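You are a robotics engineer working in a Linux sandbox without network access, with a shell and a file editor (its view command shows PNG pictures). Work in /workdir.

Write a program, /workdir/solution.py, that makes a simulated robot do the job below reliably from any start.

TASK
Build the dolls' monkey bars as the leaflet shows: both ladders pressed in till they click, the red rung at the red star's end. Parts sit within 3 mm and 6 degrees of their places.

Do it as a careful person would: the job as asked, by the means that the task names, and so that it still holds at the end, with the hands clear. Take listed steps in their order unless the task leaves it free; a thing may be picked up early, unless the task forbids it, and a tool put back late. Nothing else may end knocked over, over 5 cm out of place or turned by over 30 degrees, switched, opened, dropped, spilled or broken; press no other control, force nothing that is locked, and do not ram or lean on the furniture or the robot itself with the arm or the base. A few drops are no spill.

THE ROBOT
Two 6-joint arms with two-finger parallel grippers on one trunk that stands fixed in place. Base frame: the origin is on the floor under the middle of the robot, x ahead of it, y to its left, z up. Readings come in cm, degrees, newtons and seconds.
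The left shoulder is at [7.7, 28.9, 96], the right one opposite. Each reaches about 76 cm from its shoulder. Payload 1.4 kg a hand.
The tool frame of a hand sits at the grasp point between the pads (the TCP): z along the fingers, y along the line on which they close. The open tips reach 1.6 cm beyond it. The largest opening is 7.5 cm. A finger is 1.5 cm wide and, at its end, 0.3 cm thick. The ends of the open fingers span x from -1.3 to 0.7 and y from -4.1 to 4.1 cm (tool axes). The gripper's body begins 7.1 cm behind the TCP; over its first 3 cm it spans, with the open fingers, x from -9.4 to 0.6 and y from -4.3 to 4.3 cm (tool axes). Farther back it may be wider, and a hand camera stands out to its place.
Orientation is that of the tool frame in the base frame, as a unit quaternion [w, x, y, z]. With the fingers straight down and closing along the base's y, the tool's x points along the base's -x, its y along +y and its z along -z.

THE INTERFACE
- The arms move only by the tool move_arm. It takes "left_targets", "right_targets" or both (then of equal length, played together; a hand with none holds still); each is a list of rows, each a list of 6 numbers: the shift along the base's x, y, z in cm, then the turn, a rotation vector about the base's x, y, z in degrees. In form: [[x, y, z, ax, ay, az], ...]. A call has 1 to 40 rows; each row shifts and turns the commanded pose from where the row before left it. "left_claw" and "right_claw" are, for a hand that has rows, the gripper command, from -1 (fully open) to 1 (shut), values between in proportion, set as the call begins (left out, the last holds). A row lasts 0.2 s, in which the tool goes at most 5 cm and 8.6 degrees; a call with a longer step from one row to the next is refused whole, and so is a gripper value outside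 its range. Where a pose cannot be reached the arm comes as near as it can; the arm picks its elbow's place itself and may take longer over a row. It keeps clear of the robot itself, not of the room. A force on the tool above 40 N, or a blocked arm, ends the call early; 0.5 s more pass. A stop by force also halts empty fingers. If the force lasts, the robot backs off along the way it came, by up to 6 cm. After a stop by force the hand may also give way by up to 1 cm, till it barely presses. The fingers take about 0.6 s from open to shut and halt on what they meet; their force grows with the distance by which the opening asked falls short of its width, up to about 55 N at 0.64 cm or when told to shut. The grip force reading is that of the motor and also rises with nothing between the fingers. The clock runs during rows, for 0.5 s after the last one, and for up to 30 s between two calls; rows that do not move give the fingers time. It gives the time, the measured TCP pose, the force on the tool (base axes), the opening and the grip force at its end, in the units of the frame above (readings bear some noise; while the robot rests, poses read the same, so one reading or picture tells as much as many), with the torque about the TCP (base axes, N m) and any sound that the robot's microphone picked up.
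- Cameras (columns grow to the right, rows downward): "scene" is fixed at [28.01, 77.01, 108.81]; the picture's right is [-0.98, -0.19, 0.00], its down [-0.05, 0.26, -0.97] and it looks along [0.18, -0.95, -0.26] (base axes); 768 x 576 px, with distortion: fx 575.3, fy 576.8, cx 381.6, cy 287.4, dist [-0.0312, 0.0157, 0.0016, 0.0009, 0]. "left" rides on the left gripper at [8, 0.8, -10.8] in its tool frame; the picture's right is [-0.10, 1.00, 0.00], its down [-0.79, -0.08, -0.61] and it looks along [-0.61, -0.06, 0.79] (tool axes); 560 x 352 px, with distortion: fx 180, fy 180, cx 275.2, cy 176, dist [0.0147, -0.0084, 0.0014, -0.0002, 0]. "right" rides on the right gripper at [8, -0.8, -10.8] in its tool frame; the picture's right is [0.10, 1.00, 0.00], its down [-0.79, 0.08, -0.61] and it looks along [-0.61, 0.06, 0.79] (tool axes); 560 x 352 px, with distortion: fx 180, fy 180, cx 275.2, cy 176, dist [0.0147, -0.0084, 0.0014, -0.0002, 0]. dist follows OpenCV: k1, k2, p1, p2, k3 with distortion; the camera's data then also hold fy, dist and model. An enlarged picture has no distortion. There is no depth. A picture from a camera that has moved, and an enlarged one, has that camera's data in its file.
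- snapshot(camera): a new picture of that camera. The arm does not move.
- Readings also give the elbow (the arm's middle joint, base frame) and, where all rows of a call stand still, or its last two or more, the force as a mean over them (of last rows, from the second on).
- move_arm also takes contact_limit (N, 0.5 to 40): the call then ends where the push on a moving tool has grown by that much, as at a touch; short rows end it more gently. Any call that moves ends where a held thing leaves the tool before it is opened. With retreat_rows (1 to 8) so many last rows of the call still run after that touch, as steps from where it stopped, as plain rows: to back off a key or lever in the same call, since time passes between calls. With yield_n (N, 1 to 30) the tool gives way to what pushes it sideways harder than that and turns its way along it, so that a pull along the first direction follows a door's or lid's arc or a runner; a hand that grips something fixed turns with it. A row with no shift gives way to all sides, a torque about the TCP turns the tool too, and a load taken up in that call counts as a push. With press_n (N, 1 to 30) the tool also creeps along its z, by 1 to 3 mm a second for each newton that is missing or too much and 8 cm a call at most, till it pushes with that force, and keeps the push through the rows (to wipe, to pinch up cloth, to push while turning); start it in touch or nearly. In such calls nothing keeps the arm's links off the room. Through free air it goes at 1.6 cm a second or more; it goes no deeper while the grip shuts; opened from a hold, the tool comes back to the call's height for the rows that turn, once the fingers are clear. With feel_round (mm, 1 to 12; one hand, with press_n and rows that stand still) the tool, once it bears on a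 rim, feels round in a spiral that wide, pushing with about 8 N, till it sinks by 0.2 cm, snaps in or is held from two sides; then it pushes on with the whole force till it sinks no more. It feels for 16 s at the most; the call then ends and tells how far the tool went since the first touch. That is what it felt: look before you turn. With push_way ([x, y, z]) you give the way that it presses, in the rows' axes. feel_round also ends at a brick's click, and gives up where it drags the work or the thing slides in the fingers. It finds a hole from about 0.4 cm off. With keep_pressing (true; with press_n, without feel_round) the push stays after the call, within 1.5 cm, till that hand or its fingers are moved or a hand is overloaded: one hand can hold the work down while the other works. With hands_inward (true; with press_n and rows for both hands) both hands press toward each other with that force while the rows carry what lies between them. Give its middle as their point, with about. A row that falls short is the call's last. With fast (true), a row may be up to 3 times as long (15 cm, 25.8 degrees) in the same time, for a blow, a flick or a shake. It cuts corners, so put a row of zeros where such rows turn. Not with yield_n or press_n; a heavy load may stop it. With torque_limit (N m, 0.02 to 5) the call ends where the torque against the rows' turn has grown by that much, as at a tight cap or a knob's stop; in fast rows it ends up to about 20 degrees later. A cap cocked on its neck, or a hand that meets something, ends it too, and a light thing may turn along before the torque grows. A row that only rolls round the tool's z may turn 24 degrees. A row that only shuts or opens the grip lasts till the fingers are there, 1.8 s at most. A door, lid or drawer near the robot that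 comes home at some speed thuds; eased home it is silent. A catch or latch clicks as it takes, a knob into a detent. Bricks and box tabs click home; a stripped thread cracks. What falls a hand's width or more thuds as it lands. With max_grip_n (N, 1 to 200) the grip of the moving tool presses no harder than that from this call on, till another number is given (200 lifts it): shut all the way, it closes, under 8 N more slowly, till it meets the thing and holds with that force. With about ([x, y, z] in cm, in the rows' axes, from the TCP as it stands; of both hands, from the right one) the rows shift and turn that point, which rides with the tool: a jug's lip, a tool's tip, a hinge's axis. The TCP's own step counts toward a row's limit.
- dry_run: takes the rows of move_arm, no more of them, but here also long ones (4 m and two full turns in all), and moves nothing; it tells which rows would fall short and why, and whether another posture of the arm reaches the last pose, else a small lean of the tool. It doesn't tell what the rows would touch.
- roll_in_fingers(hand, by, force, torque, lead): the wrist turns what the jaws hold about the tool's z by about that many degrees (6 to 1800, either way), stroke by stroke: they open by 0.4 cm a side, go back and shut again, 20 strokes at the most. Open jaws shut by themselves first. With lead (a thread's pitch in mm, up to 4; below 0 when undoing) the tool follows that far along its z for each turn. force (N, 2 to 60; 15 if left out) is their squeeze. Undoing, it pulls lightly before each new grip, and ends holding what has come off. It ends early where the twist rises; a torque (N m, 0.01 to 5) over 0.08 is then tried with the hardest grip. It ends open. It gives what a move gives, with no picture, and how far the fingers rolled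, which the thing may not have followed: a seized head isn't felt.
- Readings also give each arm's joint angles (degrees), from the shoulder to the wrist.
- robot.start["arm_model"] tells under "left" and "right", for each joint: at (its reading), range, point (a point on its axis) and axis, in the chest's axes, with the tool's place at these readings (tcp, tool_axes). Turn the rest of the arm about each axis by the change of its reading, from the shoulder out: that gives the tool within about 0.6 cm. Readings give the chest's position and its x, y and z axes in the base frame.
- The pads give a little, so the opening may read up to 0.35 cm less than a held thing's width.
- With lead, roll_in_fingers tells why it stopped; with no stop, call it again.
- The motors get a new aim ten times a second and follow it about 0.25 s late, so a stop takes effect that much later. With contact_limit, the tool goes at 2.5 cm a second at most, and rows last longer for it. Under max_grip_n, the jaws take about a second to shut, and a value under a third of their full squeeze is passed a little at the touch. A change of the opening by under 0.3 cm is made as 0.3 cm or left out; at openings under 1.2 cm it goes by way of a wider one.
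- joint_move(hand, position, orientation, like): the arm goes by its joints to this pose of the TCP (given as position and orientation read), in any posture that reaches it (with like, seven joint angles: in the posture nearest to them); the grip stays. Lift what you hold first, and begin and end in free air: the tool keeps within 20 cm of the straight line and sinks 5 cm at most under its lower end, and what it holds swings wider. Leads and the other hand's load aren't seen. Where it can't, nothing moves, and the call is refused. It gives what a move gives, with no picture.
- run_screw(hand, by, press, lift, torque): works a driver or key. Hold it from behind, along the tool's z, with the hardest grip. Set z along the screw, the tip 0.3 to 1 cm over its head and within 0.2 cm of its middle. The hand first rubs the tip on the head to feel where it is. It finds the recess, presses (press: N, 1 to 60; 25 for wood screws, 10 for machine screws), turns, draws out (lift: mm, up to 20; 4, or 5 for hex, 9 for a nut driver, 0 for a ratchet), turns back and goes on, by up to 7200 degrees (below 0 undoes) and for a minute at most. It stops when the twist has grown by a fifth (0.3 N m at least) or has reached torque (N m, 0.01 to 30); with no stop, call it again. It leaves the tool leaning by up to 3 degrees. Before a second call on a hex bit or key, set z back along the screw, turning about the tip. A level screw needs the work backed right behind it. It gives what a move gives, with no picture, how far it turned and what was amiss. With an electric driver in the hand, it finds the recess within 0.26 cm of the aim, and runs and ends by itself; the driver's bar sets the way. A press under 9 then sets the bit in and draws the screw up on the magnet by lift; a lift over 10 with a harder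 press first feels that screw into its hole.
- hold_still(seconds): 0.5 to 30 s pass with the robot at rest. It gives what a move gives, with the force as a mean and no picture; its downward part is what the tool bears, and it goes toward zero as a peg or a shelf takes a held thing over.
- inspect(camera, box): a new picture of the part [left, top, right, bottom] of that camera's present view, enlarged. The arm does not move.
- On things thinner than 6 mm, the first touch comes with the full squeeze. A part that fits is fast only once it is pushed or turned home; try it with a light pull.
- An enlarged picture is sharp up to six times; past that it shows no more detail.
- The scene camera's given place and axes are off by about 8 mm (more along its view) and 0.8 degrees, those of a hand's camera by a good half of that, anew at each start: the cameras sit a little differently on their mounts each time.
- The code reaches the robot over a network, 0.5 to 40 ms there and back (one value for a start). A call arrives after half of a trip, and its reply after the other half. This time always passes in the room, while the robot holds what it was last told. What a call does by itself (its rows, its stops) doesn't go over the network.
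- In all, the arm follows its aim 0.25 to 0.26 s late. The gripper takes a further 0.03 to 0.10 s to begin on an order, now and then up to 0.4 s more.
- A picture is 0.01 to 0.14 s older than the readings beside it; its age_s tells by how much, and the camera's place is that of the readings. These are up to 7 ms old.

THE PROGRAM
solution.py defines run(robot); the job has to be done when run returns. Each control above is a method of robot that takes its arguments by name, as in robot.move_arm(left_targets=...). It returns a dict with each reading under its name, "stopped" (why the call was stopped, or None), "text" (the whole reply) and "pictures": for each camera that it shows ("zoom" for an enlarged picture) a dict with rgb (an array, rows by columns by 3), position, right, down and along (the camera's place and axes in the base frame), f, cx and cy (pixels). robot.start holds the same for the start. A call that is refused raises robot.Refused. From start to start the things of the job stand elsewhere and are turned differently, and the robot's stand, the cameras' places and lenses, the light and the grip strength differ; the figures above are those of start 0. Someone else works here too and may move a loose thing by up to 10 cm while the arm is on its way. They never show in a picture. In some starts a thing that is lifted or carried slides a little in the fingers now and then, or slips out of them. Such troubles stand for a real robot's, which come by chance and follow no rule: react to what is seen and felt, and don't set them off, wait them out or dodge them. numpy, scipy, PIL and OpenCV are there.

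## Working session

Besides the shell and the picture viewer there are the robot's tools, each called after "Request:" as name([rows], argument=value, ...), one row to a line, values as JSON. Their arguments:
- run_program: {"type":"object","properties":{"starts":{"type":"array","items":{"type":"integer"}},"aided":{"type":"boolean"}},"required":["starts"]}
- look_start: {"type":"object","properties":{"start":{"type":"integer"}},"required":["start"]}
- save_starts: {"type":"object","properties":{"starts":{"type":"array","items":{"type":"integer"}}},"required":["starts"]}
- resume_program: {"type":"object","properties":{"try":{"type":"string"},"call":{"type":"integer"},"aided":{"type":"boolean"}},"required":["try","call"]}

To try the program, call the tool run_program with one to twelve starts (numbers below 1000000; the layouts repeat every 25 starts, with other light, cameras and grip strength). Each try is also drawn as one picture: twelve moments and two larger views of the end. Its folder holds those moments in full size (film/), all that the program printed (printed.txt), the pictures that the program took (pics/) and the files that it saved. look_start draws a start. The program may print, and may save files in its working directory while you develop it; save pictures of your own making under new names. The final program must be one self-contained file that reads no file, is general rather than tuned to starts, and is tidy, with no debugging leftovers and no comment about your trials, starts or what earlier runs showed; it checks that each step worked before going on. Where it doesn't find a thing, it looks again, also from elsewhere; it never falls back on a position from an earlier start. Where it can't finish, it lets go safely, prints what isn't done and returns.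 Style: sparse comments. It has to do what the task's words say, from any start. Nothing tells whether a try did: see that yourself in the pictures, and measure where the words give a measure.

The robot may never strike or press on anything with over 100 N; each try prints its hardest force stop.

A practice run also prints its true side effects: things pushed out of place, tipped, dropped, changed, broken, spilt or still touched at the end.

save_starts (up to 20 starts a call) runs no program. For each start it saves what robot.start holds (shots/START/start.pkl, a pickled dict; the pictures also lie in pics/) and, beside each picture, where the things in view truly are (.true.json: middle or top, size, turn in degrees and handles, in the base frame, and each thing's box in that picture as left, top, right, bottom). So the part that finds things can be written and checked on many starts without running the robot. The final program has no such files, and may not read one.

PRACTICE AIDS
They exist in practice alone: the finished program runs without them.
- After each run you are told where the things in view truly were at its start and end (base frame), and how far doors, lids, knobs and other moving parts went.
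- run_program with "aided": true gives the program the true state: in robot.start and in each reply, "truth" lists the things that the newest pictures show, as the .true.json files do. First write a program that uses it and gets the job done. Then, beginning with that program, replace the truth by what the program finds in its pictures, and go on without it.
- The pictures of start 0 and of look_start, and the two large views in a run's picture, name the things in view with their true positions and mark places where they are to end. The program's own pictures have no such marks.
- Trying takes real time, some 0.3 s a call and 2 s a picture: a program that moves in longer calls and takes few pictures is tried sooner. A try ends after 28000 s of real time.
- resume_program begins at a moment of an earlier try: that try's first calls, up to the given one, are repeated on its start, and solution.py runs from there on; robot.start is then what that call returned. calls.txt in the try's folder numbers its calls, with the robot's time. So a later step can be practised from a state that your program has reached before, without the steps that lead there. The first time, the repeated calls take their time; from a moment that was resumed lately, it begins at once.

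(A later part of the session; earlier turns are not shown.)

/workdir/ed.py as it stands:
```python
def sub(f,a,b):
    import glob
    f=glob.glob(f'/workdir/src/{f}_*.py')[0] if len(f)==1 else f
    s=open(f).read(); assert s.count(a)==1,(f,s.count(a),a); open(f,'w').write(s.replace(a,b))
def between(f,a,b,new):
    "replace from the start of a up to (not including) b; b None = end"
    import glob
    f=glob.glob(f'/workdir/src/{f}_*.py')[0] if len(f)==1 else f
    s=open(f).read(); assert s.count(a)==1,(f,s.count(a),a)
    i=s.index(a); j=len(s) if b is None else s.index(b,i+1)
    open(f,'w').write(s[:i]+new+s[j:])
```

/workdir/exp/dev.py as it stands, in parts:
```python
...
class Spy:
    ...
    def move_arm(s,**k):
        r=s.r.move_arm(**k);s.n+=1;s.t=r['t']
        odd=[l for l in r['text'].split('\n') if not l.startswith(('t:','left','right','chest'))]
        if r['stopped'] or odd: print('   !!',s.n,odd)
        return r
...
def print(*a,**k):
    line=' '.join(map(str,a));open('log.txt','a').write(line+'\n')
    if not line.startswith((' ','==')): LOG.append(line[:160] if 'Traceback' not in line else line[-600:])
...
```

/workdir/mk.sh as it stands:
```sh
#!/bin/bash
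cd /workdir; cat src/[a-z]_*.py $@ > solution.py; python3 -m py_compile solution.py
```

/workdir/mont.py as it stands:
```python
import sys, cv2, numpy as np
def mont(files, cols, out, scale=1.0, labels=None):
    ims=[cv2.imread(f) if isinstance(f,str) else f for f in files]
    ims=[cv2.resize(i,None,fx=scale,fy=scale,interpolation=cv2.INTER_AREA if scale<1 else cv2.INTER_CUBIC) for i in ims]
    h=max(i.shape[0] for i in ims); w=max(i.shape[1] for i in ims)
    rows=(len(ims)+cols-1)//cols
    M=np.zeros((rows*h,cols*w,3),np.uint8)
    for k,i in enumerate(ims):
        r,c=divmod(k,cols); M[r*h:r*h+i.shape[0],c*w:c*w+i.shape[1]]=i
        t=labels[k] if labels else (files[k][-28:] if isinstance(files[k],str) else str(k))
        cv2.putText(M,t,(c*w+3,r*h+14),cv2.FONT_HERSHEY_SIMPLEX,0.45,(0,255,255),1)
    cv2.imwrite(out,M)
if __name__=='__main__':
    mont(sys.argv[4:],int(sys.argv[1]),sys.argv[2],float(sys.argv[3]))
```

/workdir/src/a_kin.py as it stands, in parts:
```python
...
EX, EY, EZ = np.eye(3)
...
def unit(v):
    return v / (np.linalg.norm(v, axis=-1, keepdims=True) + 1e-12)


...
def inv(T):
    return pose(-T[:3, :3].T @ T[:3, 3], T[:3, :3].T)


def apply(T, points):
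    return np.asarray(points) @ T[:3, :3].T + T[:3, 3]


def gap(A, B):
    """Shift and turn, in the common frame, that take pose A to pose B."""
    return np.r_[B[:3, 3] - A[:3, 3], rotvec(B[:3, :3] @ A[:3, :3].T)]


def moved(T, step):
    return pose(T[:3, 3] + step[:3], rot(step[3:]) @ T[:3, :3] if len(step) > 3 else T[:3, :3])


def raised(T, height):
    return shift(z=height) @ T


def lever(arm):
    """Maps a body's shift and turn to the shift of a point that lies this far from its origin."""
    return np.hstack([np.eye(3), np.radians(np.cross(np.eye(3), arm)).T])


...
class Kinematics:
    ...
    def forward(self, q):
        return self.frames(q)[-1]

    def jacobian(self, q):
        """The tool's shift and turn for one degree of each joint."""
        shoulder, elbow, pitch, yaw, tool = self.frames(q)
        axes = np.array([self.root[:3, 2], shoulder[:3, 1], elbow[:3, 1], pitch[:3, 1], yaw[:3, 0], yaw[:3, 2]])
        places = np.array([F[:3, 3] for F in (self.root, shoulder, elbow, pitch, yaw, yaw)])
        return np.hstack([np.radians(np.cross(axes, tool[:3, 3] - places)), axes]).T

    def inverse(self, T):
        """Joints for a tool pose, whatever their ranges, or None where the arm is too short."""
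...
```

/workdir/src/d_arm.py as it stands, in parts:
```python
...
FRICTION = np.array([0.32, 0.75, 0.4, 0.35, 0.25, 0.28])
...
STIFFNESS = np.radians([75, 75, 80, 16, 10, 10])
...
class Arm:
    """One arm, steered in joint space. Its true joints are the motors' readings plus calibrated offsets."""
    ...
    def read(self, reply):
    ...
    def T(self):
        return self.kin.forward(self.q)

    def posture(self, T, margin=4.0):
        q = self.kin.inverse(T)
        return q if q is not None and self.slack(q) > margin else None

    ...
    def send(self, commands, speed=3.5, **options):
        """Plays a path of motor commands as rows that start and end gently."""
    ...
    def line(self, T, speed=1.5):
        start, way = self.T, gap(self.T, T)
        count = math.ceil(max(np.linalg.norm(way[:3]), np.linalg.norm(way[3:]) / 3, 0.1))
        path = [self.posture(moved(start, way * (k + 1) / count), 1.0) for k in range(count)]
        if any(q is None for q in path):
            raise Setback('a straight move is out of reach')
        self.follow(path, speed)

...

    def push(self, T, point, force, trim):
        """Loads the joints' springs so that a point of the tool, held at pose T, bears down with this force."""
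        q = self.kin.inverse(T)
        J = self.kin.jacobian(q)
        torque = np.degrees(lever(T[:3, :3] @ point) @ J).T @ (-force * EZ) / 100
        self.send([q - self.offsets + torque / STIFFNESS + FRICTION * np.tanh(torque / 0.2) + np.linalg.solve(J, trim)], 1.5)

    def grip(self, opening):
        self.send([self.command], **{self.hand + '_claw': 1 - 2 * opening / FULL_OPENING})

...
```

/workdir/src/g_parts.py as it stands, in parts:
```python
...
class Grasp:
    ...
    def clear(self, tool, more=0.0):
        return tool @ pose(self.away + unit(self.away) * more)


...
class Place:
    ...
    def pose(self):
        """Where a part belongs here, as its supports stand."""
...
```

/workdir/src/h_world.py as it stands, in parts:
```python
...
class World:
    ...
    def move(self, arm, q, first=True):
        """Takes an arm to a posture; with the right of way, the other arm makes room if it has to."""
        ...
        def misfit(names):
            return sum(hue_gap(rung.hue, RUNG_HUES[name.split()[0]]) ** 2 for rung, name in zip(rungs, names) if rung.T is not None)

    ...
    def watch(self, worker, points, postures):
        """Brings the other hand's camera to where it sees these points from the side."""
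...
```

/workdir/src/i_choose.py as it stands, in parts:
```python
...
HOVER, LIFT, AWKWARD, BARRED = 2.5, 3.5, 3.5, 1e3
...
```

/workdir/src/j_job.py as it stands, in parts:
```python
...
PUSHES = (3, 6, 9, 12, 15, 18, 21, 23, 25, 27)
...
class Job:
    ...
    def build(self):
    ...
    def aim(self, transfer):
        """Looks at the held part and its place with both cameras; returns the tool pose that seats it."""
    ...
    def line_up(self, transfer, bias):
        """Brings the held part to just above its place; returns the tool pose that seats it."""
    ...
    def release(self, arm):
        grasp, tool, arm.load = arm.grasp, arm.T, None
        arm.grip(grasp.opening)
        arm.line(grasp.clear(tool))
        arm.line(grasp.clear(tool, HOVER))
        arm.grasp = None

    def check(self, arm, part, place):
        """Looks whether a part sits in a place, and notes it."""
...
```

```bash
cd /workdir && cat > exp/seek.py <<'E'

def stir(self, T, point, force, radius, per=10, count=36):
    q = self.kin.inverse(T); J = self.kin.jacobian(q)
    torque = np.degrees(lever(T[:3, :3] @ point) @ J).T @ (-force * EZ) / 100
    k = np.arange(count + 1); phase = k * 2 * np.pi / per
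    r = radius * np.minimum(k / (count - 6), (count - k) / 6)
    steps = (np.column_stack([r * np.cos(phase), r * np.sin(phase)]) @ np.linalg.inv(J)[:, :2].T)
    commands = [self.command] + list(q - self.offsets + torque / STIFFNESS + steps[1:] + FRICTION * np.sign(np.diff(steps, axis=0)))
    poses = [self.drive.forward(c) for c in commands]
    first = commands[1]; self.send([first], 1.0)
    rows = [gap(a, b).tolist() for a, b in zip(poses[1:], poses[2:])]
    self.command = commands[-1]
    self.rig.move(**{self.hand + '_targets': rows})
Arm.stir = stir
_mount = Job.mount
class Done(Exception): pass
def mount(self, transfer):
    world, (_, part, arm, grasp, _, twin, place) = self.world, transfer
    if part.name != 'ladder': raise Done()
    tool = place.pose() @ twin @ inv(arm.hold)
    world.move(arm, arm.posture(raised(tool, part.entry + HOVER)))
    ends = np.vstack([apply(place.pose(), part.keys + [0, 0, part.entry + up]) for up in (0.2, 1.5)])
    world.watch(arm, ends, [arm.q, arm.posture(tool), arm.posture(grasp.clear(tool, HOVER))])
    rng = np.random.default_rng(int(self.rig.robot.t)); self.rig.clicked = False
    for n in range(12):
        how = ('s1', 's2', 's3.5')[n % 3]
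        a = rng.random() * 6.28; bias = 0.15 * np.array([np.cos(a), np.sin(a), 0])
        tool = self.line_up(transfer, bias); lag = arm.lag.copy(); point = apply(arm.hold, part.keys.mean(0))
        arm.line(raised(tool, 0.5)); h0 = gap(tool, arm.T)[2]
        arm.stir(tool, point, float(how[1:]), 0.3); h1 = gap(tool, arm.T)[2]
        arm.lag = lag
        tool = self.aim(transfer); off = part.misfit(place.pose())[:2].mean(0)
        print(f'  TRIAL {how} bias', bias[:2], f'h0 {h0:.2f} h1 {h1:.2f} off', off, self.rig.clicked)
        if self.rig.clicked: break
        arm.line(raised(tool, part.entry + 0.6))
    if not self.rig.clicked:
        tool = self.line_up(transfer, np.array([0.12, 0.12, 0])); arm.line(raised(tool, 0.6))
        r = self.rig.robot.move_arm(**{arm.hand + '_targets': [[0] * 6] * 5}, press_n=6, feel_round=4, push_way=[0, 0, -1])
        for a in self.rig.arms: a.read(r)
        print('  FEEL', gap(tool, arm.T), arm.force, r.get('heard'), r['stopped'])
        self.rig.clicked |= 'snap' in str(r.get('heard'))
        tool = self.aim(transfer); print('  FELT', part.misfit(place.pose())[:2].mean(0))
        raise Done()
    arm.push(tool, np.zeros(3), 0, np.zeros(6))
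    self.release(arm); self.check(arm, part, place)
    if world.places[1].part: raise Done()
Job.mount = mount
E
./mk.sh exp/dev.py exp/seek.py && echo ok
```

```text
ok
```

Request:
run_program(starts=[24,6,7,23])

```text
start 24: the program ran to its end; ended at 453 s after 423 calls; force stops 0; side effects: mb ladder0 is still touched; picture: runs/021_start24/film.png
truly, at the start (base frame, cm): notched rail middle [43.3, 15.3, 74.9], turned 99.0 degrees; notched rail middle [37.5, -12.4, 74.9], turned 106.0 degrees; red rung middle [51.0, -31.1, 75.6], turned -88.0 degrees; orange rung middle [50.5, -18.0, 75.6], turned -88.0 degrees; yellow rung middle [51.2, -35.6, 75.6], turned -88.0 degrees; green rung middle [50.7, -22.4, 75.6], turned -88.0 degrees; blue rung middle [50.8, -26.8, 75.6], turned -88.0 degrees; end ladder middle [73.1, 25.4, 82.6], turned -122.0 degrees; end ladder middle [69.5, 19.6, 82.6], turned -122.0 degrees; rung holder middle [50.8, -26.7, 75.0], turned -88.0 degrees
truly, at the end (base frame, cm): notched rail middle [43.3, 15.3, 74.9], turned 99.0 degrees; notched rail middle [37.5, -12.4, 74.9], turned 106.0 degrees; red rung middle [51.0, -31.1, 75.6], turned -88.0 degrees; orange rung middle [50.5, -18.0, 75.6], turned -88.0 degrees; yellow rung middle [51.2, -35.6, 75.6], turned -88.0 degrees; green rung middle [50.7, -22.4, 75.6], turned -88.0 degrees; blue rung middle [50.8, -26.8, 75.6], turned -88.0 degrees; end ladder middle [56.7, -10.0, 84.3], turned -85.0 degrees; end ladder middle [69.4, 19.6, 82.6], turned -122.0 degrees; rung holder middle [50.8, -26.7, 75.0], turned -88.0 degrees; monkey bars leaflet middle [77.2, -8.8, 87.3], turned -95.0 degrees; ladder holder middle [71.2, 22.5, 74.9], turned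 -122.0 degrees
looking: the base was not found
Traceback (most recent call last):
  File "solution.py", line 1897, in run
    try: job.build();job.finish()
         ~~~~~~~~~^^
  File "solution.py", line 1585, in build
    self.advance(place)
    ~~~~~~~~~~~~^^^^^^^
  File "solution.py", line 1607, in advance
    self.mount(transfer)
    ~~~~~~~~~~^^^^^^^^^^
  File "solution.py", line 1943, in mount
    raise Done()
<run_path>.Done

time 511

start 6: the program ran to its end; ended at 386 s after 359 calls; force stops 0; side effects: mb ladder1 is still touched; picture: runs/021_start6/film.png
truly, at the start (base frame, cm): notched rail middle [68.3, 28.1, 74.9], turned -116.0 degrees; notched rail middle [28.8, 10.0, 74.9], turned 85.0 degrees; red rung middle [43.7, -22.1, 75.6], turned -85.0 degrees; orange rung middle [42.6, -9.0, 75.6], turned -85.0 degrees; yellow rung middle [44.1, -26.6, 75.6], turned -85.0 degrees; green rung middle [43.0, -13.4, 75.6], turned -85.0 degrees; blue rung middle [43.4, -17.8, 75.6], turned -85.0 degrees; end ladder middle [47.0, 26.7, 82.6], turned -79.0 degrees; end ladder middle [48.4, 20.0, 82.6], turned -79.0 degrees; rung holder middle [43.4, -17.7, 75.0], turned -85.0 degrees; ladder holder middle [47.7, 23.3, 74.9], turned -79.0 degrees
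truly, at the end (base frame, cm): notched rail middle [68.3, 28.1, 74.9], turned -116.0 degrees; notched rail middle [28.8, 10.0, 74.9], turned 85.0 degrees; red rung middle [43.7, -22.1, 75.6], turned -85.0 degrees; orange rung middle [42.6, -9.0, 75.6], turned -85.0 degrees; yellow rung middle [44.1, -26.6, 75.6], turned -85.0 degrees; green rung middle [43.0, -13.4, 75.6], turned -85.0 degrees; blue rung middle [43.4, -17.8, 75.6], turned -85.0 degrees; end ladder middle [46.9, 26.5, 82.6], turned -79.0 degrees; end ladder middle [58.5, -10.2, 84.3], turned -93.0 degrees; rung holder middle [43.4, -17.7, 75.0], turned -85.0 degrees; monkey bars leaflet middle [77.3, -7.8, 87.3], turned -96.0 degrees; ladder holder middle [47.6, 23.1, 74.9], turned -79.0 degrees
Traceback (most recent call last):
  File "solution.py", line 1897, in run
    try: job.build();job.finish()
         ~~~~~~~~~^^
  File "solution.py", line 1585, in build
    self.advance(place)
    ~~~~~~~~~~~~^^^^^^^
  File "solution.py", line 1607, in advance
    self.mount(transfer)
    ~~~~~~~~~~^^^^^^^^^^
  File "solution.py", line 1943, in mount
    raise Done()
<run_path>.Done

time 462

start 7: the program ran to its end; ended at 507 s after 490 calls; force stops 0; side effects: mb ladder1 is still touched; picture: runs/021_start7/film.png
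truly, at the start (base frame, cm): notched rail middle [40.1, 6.7, 74.9], turned 155.0 degrees; notched rail middle [64.6, -10.9, 74.9], turned 80.0 degrees; red rung middle [50.3, -36.1, 75.6], turned -92.0 degrees; orange rung middle [50.8, -23.0, 75.6], turned -92.0 degrees; yellow rung middle [50.2, -40.6, 75.6], turned -92.0 degrees; green rung middle [50.7, -27.4, 75.6], turned -92.0 degrees; blue rung middle [50.5, -31.8, 75.6], turned -92.0 degrees; end ladder middle [61.9, 26.7, 82.6], turned -103.0 degrees; end ladder middle [60.4, 20.1, 82.6], turned -103.0 degrees; rung holder middle [50.5, -31.7, 75.0], turned -92.0 degrees
truly, at the end (base frame, cm): notched rail middle [40.1, 6.7, 74.9], turned 155.0 degrees; notched rail middle [37.4, 0.1, 74.9], turned 150.0 degrees; red rung middle [50.3, -36.1, 75.6], turned -92.0 degrees; orange rung middle [50.8, -23.0, 75.6], turned -92.0 degrees; yellow rung middle [50.2, -40.6, 75.6], turned -92.0 degrees; green rung middle [50.7, -27.4, 75.6], turned -92.0 degrees; blue rung middle [50.5, -31.8, 75.6], turned -92.0 degrees; end ladder middle [56.8, -10.2, 83.2], turned -91.0 degrees; end ladder middle [57.3, 10.3, 83.4], turned -89.0 degrees; ladder holder middle [60.9, 23.5, 74.9], turned -102.0 degrees; monkey bars leaflet middle [81.2, -7.6, 87.3], turned -91.0 degrees; rung holder middle [50.5, -31.7, 75.0], turned -92.0 degrees; tower post middle [62.0, 50.0, 79.2], turned -90.0 degrees; tower post middle [67.6, 50.0, 79.2], turned -90.0 degrees; tower roof middle [50.3, 53.5, 76.9], turned -93.0 degrees; post holder middle [64.8, 53.0, 74.8], turned -90.0 degrees
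Traceback (most recent call last):
  File "solution.py", line 1897, in run
    try: job.build();job.finish()
         ~~~~~~~~~^^
  File "solution.py", line 1585, in build
    self.advance(place)
    ~~~~~~~~~~~~^^^^^^^
  File "solution.py", line 1607, in advance
    self.mount(transfer)
    ~~~~~~~~~~^^^^^^^^^^
  File "solution.py", line 1943, in mount
    raise Done()
<run_path>.Done

time 596

start 23: the program ran to its end; ended at 483 s after 491 calls; force stops 0; side effects: none; picture: runs/021_start23/film.png
truly, at the start (base frame, cm): notched rail middle [43.1, -1.8, 74.9], turned 60.0 degrees; notched rail middle [42.4, 21.2, 74.9], turned 174.0 degrees; red rung middle [44.7, -34.6, 75.6], turned -71.0 degrees; orange rung middle [40.3, -22.3, 75.6], turned -71.0 degrees; yellow rung middle [46.2, -38.9, 75.6], turned -71.0 degrees; green rung middle [41.8, -26.4, 75.6], turned -71.0 degrees; blue rung middle [43.3, -30.6, 75.6], turned -71.0 degrees; end ladder middle [67.7, 30.5, 82.6], turned -122.0 degrees; end ladder middle [64.2, 24.7, 82.6], turned -122.0 degrees; rung holder middle [43.2, -30.5, 75.0], turned -71.0 degrees
truly, at the end (base frame, cm): notched rail middle [43.1, -1.8, 74.9], turned 60.0 degrees; notched rail middle [42.4, 21.2, 74.9], turned 174.0 degrees; red rung middle [44.7, -34.6, 75.6], turned -71.0 degrees; orange rung middle [40.3, -22.3, 75.6], turned -71.0 degrees; yellow rung middle [46.2, -38.9, 75.6], turned -71.0 degrees; green rung middle [41.8, -26.4, 75.6], turned -71.0 degrees; blue rung middle [43.3, -30.6, 75.6], turned -71.0 degrees; end ladder middle [56.8, 10.2, 83.2], turned -90.0 degrees; end ladder middle [56.8, -10.2, 83.2], turned -90.0 degrees; ladder holder middle [65.7, 27.6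, 74.9], turned -121.0 degrees; monkey bars leaflet middle [78.0, -9.2, 87.3], turned -105.0 degrees; rung holder middle [43.2, -30.5, 75.0], turned -71.0 degrees; tower post middle [62.0, 50.0, 79.2], turned -90.0 degrees
Traceback (most recent call last):
  File "solution.py", line 1897, in run
    try: job.build();job.finish()
         ~~~~~~~~~^^
  File "solution.py", line 1585, in build
    self.advance(place)
    ~~~~~~~~~~~~^^^^^^^
  File "solution.py", line 1607, in advance
    self.mount(transfer)
    ~~~~~~~~~~^^^^^^^^^^
  File "solution.py", line 1946, in mount
    if world.places[1].part: raise Done()
                             ^^^^^^^^^^^^
<run_path>.Done

time 579
```

```bash
cd /workdir; for s in 24 6 7 23; do echo "## $s"; grep -E "TRIAL|FEEL|FELT|!!" runs/021_start$s/log.txt | cut -c1-260; done
```

```text
## 24
  TRIAL s1 bias [-0.15  0.01] h0 0.90 h1 0.82 off [ 0.13 -0.16  0.99] False
  TRIAL s2 bias [0.1  0.12] h0 0.90 h1 0.75 off [ 0.66 -0.23  1.15] False
  TRIAL s3.5 bias [-0.15  0.04] h0 0.99 h1 0.56 off [ 0.1  -0.15  0.98] False
  TRIAL s1 bias [ 0.07 -0.13] h0 0.77 h1 0.66 off [ 0.13 -0.15  1.01] False
  TRIAL s2 bias [0.1  0.12] h0 0.92 h1 0.79 off [ 0.12 -0.16  0.99] False
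  TRIAL s3.5 bias [0.15 0.03] h0 0.92 h1 0.69 off [ 0.89 -0.21  1.14] False
  TRIAL s1 bias [0.05 0.14] h0 0.92 h1 0.70 off [ 0.12 -0.17  0.99] False
  TRIAL s2 bias [0.14 0.05] h0 0.96 h1 0.79 off [ 0.75 -0.23  1.16] False
  TRIAL s3.5 bias [0.   0.15] h0 0.95 h1 0.68 off [ 0.63 -0.24  1.13] False
  TRIAL s1 bias [-0.12  0.09] h0 0.79 h1 0.72 off [ 0.1  -0.17  0.99] False
  TRIAL s2 bias [ 0.13 -0.08] h0 0.92 h1 0.63 off [ 0.12 -0.15  1.  ] False
  TRIAL s3.5 bias [-0.15  0.02] h0 0.80 h1 0.51 off [ 0.1  -0.14  0.97] False
   !! 419 ['the left tool went since the first touch: [-0.08, 0.11, -0.01]']
  FEEL [-0.61 -0.75  0.55 -1.29 -6.41  2.63] [0.3 1.  8.6] None None
  FELT [0.21 0.01 1.07]
## 6
  TRIAL s1 bias [-0.14  0.04] h0 0.63 h1 0.04 off [-0.01 -0.01  0.11] False
  TRIAL s2 bias [0.13 0.07] h0 0.74 h1 0.60 off [0.07 0.02 0.9 ] False
  TRIAL s3.5 bias [-0.05  0.14] h0 0.49 h1 -0.19 off [ 0.02 -0.02  0.1 ] False
  TRIAL s1 bias [-0.13  0.08] h0 0.81 h1 0.65 off [0.12 0.03 0.92] False
  TRIAL s2 bias [ 0.   -0.15] h0 0.97 h1 0.77 off [0.92 0.14 1.07] False
  TRIAL s3.5 bias [-0.14  0.04] h0 0.58 h1 -0.14 off [ 0.02 -0.    0.11] False
  TRIAL s1 bias [0.15 0.01] h0 0.93 h1 0.83 off [0.17 0.05 1.01] False
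  TRIAL s2 bias [-0.15 -0.01] h0 0.46 h1 -0.09 off [ 0.02 -0.02  0.11] False
  TRIAL s3.5 bias [-0.03 -0.15] h0 0.78 h1 -0.18 off [ 0.02 -0.03  0.1 ] False
  TRIAL s1 bias [0.15 0.  ] h0 0.90 h1 0.80 off [1.07 0.15 1.08] False
  TRIAL s2 bias [-0.13  0.08] h0 0.31 h1 -0.13 off [ 0.02 -0.01  0.11] False
  TRIAL s3.5 bias [ 0.01 -0.15] h0 0.87 h1 -0.17 off [ 0.02 -0.01  0.1 ] False
   !! 355 ['the right tool went since the first touch: [0.38, -0.05, -0.08]']
  FEEL [  1.35   0.33   0.57   1.32 -10.12  -2.84] [ 0.5 -0.3  5.6] None None
  FELT [ 2.96 -0.09  1.18]
## 7
  TRIAL s1 bias [ 0.03 -0.15] h0 0.94 h1 0.71 off [0.15 0.01 0.91] False
  TRIAL s2 bias [ 0.14 -0.04] h0 1.04 h1 0.90 off [ 0.87 -0.14  1.07] False
   !! 214 ['heard: snap']
  TRIAL s3.5 bias [ 0.09 -0.12] h0 0.97 h1 -0.19 off [0.02 0.04 0.01] True
  TRIAL s1 bias [-0.11  0.1 ] h0 0.66 h1 0.08 off [-0.01 -0.    0.15] False
  TRIAL s2 bias [-0.15  0.02] h0 0.86 h1 -0.03 off [0.05 0.   0.14] False
  TRIAL s3.5 bias [-0.09  0.12] h0 0.89 h1 -0.09 off [0.05 0.03 0.13] False
  TRIAL s1 bias [0.15 0.03] h0 1.04 h1 0.92 off [ 1.09 -0.09  1.08] False
  TRIAL s2 bias [-0.15 -0.02] h0 0.50 h1 0.01 off [0.05 0.02 0.13] False
  TRIAL s3.5 bias [0.1  0.11] h0 1.01 h1 -0.07 off [-0.02  0.05  0.14] False
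  TRIAL s1 bias [-0.13 -0.08] h0 0.56 h1 0.02 off [0.04 0.02 0.14] False
  TRIAL s2 bias [ 0.13 -0.08] h0 0.97 h1 0.01 off [0.03 0.02 0.14] False
  TRIAL s3.5 bias [ 0.12 -0.09] h0 0.92 h1 -0.02 off [-0.    0.01  0.14] False
  TRIAL s1 bias [ 0.08 -0.13] h0 0.91 h1 0.00 off [-0.01  0.02  0.15] False
  TRIAL s2 bias [0.14 0.05] h0 1.00 h1 0.88 off [ 1.16 -0.1   1.09] False
  TRIAL s3.5 bias [0.13 0.08] h0 0.93 h1 -0.02 off [-0.02 -0.    0.17] False
   !! 486 ['the left tool went since the first touch: [0.49, -0.01, -0.82]', 'stopped in row 5 (left hand): it sank and bears again, or is held from two sides; the commanded pose is now the measured one']
  FEEL [ 0.5   0.03  0.12 -1.31 -4.45  1.26] [-0.6  0.6  0. ] None stopped in row 5 (left hand): it sank and bears again, or is held from two sides; the commanded pose is now the measured one
  FELT [-0.03  0.04  0.23]
## 23
  TRIAL s1 bias [-0.01 -0.15] h0 0.89 h1 0.04 off [ 0.04 -0.06  0.13] False
  TRIAL s2 bias [ 0.15 -0.  ] h0 0.88 h1 0.69 off [ 0.82 -0.17  1.07] False
  TRIAL s3.5 bias [0.15 0.  ] h0 0.74 h1 -0.28 off [ 0.04 -0.05  0.13] False
  TRIAL s1 bias [0.06 0.14] h0 0.73 h1 -0.09 off [ 0.03 -0.04  0.13] False
  TRIAL s2 bias [-0.15 -0.04] h0 0.54 h1 -0.17 off [ 0.03 -0.04  0.13] False
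  TRIAL s3.5 bias [-0.12 -0.09] h0 0.66 h1 -0.24 off [ 0.01 -0.06  0.13] False
  TRIAL s1 bias [-0.11  0.1 ] h0 0.21 h1 -0.07 off [ 0.01 -0.05  0.13] False
  TRIAL s2 bias [-0.04  0.14] h0 0.78 h1 -0.14 off [ 0.03 -0.04  0.13] False
   !! 331 ['heard: snap']
  TRIAL s3.5 bias [-0.15 -0.03] h0 0.80 h1 -0.34 off [-0.   -0.03  0.02] True
  TRIAL s1 bias [-0.12 -0.09] h0 0.35 h1 -0.02 off [ 0.02 -0.02  0.15] False
  TRIAL s2 bias [-0.14 -0.04] h0 0.46 h1 -0.07 off [ 0.03 -0.01  0.15] False
  TRIAL s3.5 bias [-0.13  0.07] h0 0.81 h1 -0.15 off [0.03 0.   0.14] False
  TRIAL s1 bias [-0.08 -0.13] h0 0.90 h1 0.67 off [ 0.08 -0.04  0.94] False
  TRIAL s2 bias [-0.12  0.09] h0 0.28 h1 -0.04 off [ 0.03 -0.    0.15] False
   !! 481 ['heard: snap']
  TRIAL s3.5 bias [0.1  0.11] h0 0.95 h1 -0.23 off [0.   0.01 0.03] True
```

```bash
cd /workdir && python3 - <<'E'
from ed import *
sub('d',"""        path = [self.posture(moved(start, way * (k + 1) / count), 1.0) for k in range(count)]""",
"""        path = [self.q] + [self.posture(moved(start, way * (k + 1) / count), 1.0) for k in range(count)]""")
between('d',"    def push(self","    def grip(",'''    def push(self, T, point, force):
        """Loads the joints' springs so that a point of the tool, held at pose T, bears on its work with this force."""
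        q = self.kin.inverse(T)
        torque = np.degrees(lever(T[:3, :3] @ point) @ self.kin.jacobian(q)).T @ force / 100
        self.send([q - self.offsets + torque / STIFFNESS + FRICTION * np.tanh(torque / 0.2)], 1.5)

''')
E
cat > exp/seek.py <<'E'

class Done(Exception): pass
def mount(self, transfer):
    world, (_, part, arm, grasp, _, twin, place) = self.world, transfer
    if part.name != 'ladder': raise Done()
    tool = place.pose() @ twin @ inv(arm.hold)
    world.move(arm, arm.posture(raised(tool, part.entry + HOVER)))
    ends = np.vstack([apply(place.pose(), part.keys + [0, 0, part.entry + up]) for up in (0.2, 1.5)])
    world.watch(arm, ends, [arm.q, arm.posture(tool), arm.posture(grasp.clear(tool, HOVER))])
    self.rig.clicked = False
    for n in range(9):
        b = (0, -0.12, -0.24)[n % 3]
        bias = b * unit((arm.T[:3, 3] - arm.kin.root[:3, 3]) * [1, 1, 0])
        tool = self.line_up(transfer, bias); lag = arm.lag.copy(); point = apply(arm.hold, part.keys.mean(0))
        H = []
        for h in (0.5, 0): arm.line(raised(tool, h)); H.append(gap(tool, arm.T)[2])
        off = np.zeros(3)
        if H[-1] > 0.5:
            tool = self.aim(transfer); off = part.misfit(place.pose())[:2].mean(0)
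            for f in (2, 3.5, 5, 7) if np.abs(off[:2]).max() < 0.35 else ():
                arm.push(tool, point, -f * (EZ + 0.6 * unit(off * [1, 1, 0]))); H.append(gap(tool, arm.T)[2] + 0.09 * f)
                if H[-1] < 0.55: break
        arm.lag = lag
        print(f'  TRIAL {b} H', np.array(H), 'off', off, self.rig.clicked)
        if self.rig.clicked or n == 8 and H[-1] < 0.55: break
        arm.line(raised(tool, part.entry + 0.6))
    for f in PUSHES:
        if self.rig.clicked or H[-1] > 0.55: break
        arm.push(tool, point, -f * EZ); print('  PUSH', f, gap(tool, arm.T), arm.force)
    if not self.rig.clicked: raise Done()
    arm.push(tool, np.zeros(3), np.zeros(3))
    self.release(arm); self.check(arm, part, place)
    if world.places[1].part: raise Done()
Job.mount = mount
_run = run
def run(robot):
    job = Job(Spy(robot))
    try: job.build()
    except Done: pass
E
./mk.sh exp/dev.py exp/seek.py && echo ok
```

```text
ok
```

Request:
run_program(starts=[24,6,7,23])

```text
start 24: the program ran to its end; ended at 357 s after 361 calls; force stops 0; side effects: mb ladder0 is still touched; picture: runs/022_start24/film.png
truly, at the start (base frame, cm): notched rail middle [43.3, 15.3, 74.9], turned 99.0 degrees; notched rail middle [37.5, -12.4, 74.9], turned 106.0 degrees; red rung middle [51.0, -31.1, 75.6], turned -88.0 degrees; orange rung middle [50.5, -18.0, 75.6], turned -88.0 degrees; yellow rung middle [51.2, -35.6, 75.6], turned -88.0 degrees; green rung middle [50.7, -22.4, 75.6], turned -88.0 degrees; blue rung middle [50.8, -26.8, 75.6], turned -88.0 degrees; end ladder middle [73.1, 25.4, 82.6], turned -122.0 degrees; end ladder middle [69.5, 19.6, 82.6], turned -122.0 degrees; rung holder middle [50.8, -26.7, 75.0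], turned -88.0 degrees
truly, at the end (base frame, cm): notched rail middle [43.3, 15.3, 74.9], turned 99.0 degrees; notched rail middle [37.5, -12.4, 74.9], turned 106.0 degrees; red rung middle [51.0, -31.1, 75.6], turned -88.0 degrees; orange rung middle [50.5, -18.0, 75.6], turned -88.0 degrees; yellow rung middle [51.2, -35.6, 75.6], turned -88.0 degrees; green rung middle [50.7, -22.4, 75.6], turned -88.0 degrees; blue rung middle [50.8, -26.8, 75.6], turned -88.0 degrees; end ladder middle [56.8, -10.1, 84.5], turned -88.0 degrees; end ladder middle [69.3, 19.5, 82.6], turned -121.0 degrees; rung holder middle [50.8, -26.7, 75.0], turned -88.0 degrees; monkey bars leaflet middle [77.2, -8.8, 87.3], turned -95.0 degrees; ladder holder middle [71.0, 22.4, 74.9], turned -121.0 degrees

start 6: the program ran to its end; ended at 432 s after 457 calls; force stops 0; side effects: none; picture: runs/022_start6/film.png
truly, at the start (base frame, cm): notched rail middle [68.3, 28.1, 74.9], turned -116.0 degrees; notched rail middle [28.8, 10.0, 74.9], turned 85.0 degrees; red rung middle [43.7, -22.1, 75.6], turned -85.0 degrees; orange rung middle [42.6, -9.0, 75.6], turned -85.0 degrees; yellow rung middle [44.1, -26.6, 75.6], turned -85.0 degrees; green rung middle [43.0, -13.4, 75.6], turned -85.0 degrees; blue rung middle [43.4, -17.8, 75.6], turned -85.0 degrees; end ladder middle [47.0, 26.7, 82.6], turned -79.0 degrees; end ladder middle [48.4, 20.0, 82.6], turned -79.0 degrees; rung holder middle [43.4, -17.7, 75.0], turned -85.0 degrees; ladder holder middle [47.7, 23.3, 74.9], turned -79.0 degrees
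truly, at the end (base frame, cm): notched rail middle [68.3, 28.1, 74.9], turned -116.0 degrees; notched rail middle [28.8, 10.0, 74.9], turned 85.0 degrees; red rung middle [43.7, -22.1, 75.6], turned -85.0 degrees; orange rung middle [42.6, -9.0, 75.6], turned -85.0 degrees; yellow rung middle [44.1, -26.6, 75.6], turned -85.0 degrees; green rung middle [43.0, -13.4, 75.6], turned -85.0 degrees; blue rung middle [43.4, -17.8, 75.6], turned -85.0 degrees; end ladder middle [56.8, 10.2, 83.2], turned -90.0 degrees; end ladder middle [56.8, -10.2, 83.2], turned -90.0 degrees; ladder holder middle [47.4, 22.7, 74.9], turned -79.0 degrees; tower post middle [62.0, 50.0, 79.2], turned -90.0 degrees; tower post middle [67.6, 50.0, 79.2], turned -90.0 degrees; tower roof middle [50.3, 53.5, 76.9], turned -93.0 degrees; rung holder middle [43.4, -17.7, 75.0], turned -85.0 degrees; post holder middle [64.8, 53.0, 74.8], turned -90.0 degrees; tower post middle [62.0, 56.0, 79.2], turned -90.0 degrees

start 7: the program ran to its end; ended at 278 s after 268 calls; force stops 0; side effects: none; picture: runs/022_start7/film.png
truly, at the start (base frame, cm): notched rail middle [40.1, 6.7, 74.9], turned 155.0 degrees; notched rail middle [64.6, -10.9, 74.9], turned 80.0 degrees; red rung middle [50.3, -36.1, 75.6], turned -92.0 degrees; orange rung middle [50.8, -23.0, 75.6], turned -92.0 degrees; yellow rung middle [50.2, -40.6, 75.6], turned -92.0 degrees; green rung middle [50.7, -27.4, 75.6], turned -92.0 degrees; blue rung middle [50.5, -31.8, 75.6], turned -92.0 degrees; end ladder middle [61.9, 26.7, 82.6], turned -103.0 degrees; end ladder middle [60.4, 20.1, 82.6], turned -103.0 degrees; rung holder middle [50.5, -31.7, 75.0], turned -92.0 degrees
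truly, at the end (base frame, cm): notched rail middle [40.1, 6.7, 74.9], turned 155.0 degrees; notched rail middle [37.5, 0.1, 74.9], turned 150.0 degrees; red rung middle [50.3, -36.1, 75.6], turned -92.0 degrees; orange rung middle [50.8, -23.0, 75.6], turned -92.0 degrees; yellow rung middle [50.2, -40.6, 75.6], turned -92.0 degrees; green rung middle [50.7, -27.4, 75.6], turned -92.0 degrees; blue rung middle [50.5, -31.8, 75.6], turned -92.0 degrees; end ladder middle [56.8, -10.2, 83.2], turned -91.0 degrees; end ladder middle [56.8, 10.2, 83.2], turned -90.0 degrees; ladder holder middle [61.2, 23.5, 74.9], turned -101.0 degrees; rung holder middle [50.5, -31.7, 75.0], turned -92.0 degrees; monkey bars leaflet middle [81.2, -7.6, 87.3], turned -91.0 degrees; tower post middle [62.0, 50.0, 79.2], turned -90.0 degrees; tower roof middle [50.3, 53.5, 76.9], turned -93.0 degrees; tower post middle [67.6, 50.0, 79.2], turned -90.0 degrees

start 23: the program ran to its end; ended at 702 s after 793 calls; force stops 1, the hardest at 47 N; side effects: none; picture: runs/022_start23/film.png
truly, at the start (base frame, cm): notched rail middle [43.1, -1.8, 74.9], turned 60.0 degrees; notched rail middle [42.4, 21.2, 74.9], turned 174.0 degrees; red rung middle [44.7, -34.6, 75.6], turned -71.0 degrees; orange rung middle [40.3, -22.3, 75.6], turned -71.0 degrees; yellow rung middle [46.2, -38.9, 75.6], turned -71.0 degrees; green rung middle [41.8, -26.4, 75.6], turned -71.0 degrees; blue rung middle [43.3, -30.6, 75.6], turned -71.0 degrees; end ladder middle [67.7, 30.5, 82.6], turned -122.0 degrees; end ladder middle [64.2, 24.7, 82.6], turned -122.0 degrees; rung holder middle [43.2, -30.5, 75.0], turned -71.0 degrees
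truly, at the end (base frame, cm): notched rail middle [43.1, -1.8, 74.9], turned 60.0 degrees; notched rail middle [42.4, 21.2, 74.9], turned 174.0 degrees; red rung middle [44.7, -34.6, 75.6], turned -71.0 degrees; orange rung middle [40.3, -22.3, 75.6], turned -71.0 degrees; yellow rung middle [46.2, -38.9, 75.6], turned -71.0 degrees; green rung middle [41.8, -26.4, 75.6], turned -71.0 degrees; blue rung middle [43.3, -30.6, 75.6], turned -71.0 degrees; end ladder middle [56.8, 10.2, 83.2], turned -91.0 degrees; end ladder middle [56.8, -10.2, 83.2], turned -91.0 degrees; ladder holder middle [65.7, 27.6, 74.9], turned -121.0 degrees; rung holder middle [43.2, -30.5, 75.0], turned -71.0 degrees; monkey bars leaflet middle [78.0, -9.2, 87.3], turned -105.0 degrees; tower post middle [62.0, 50.0, 79.2], turned -90.0 degrees
```

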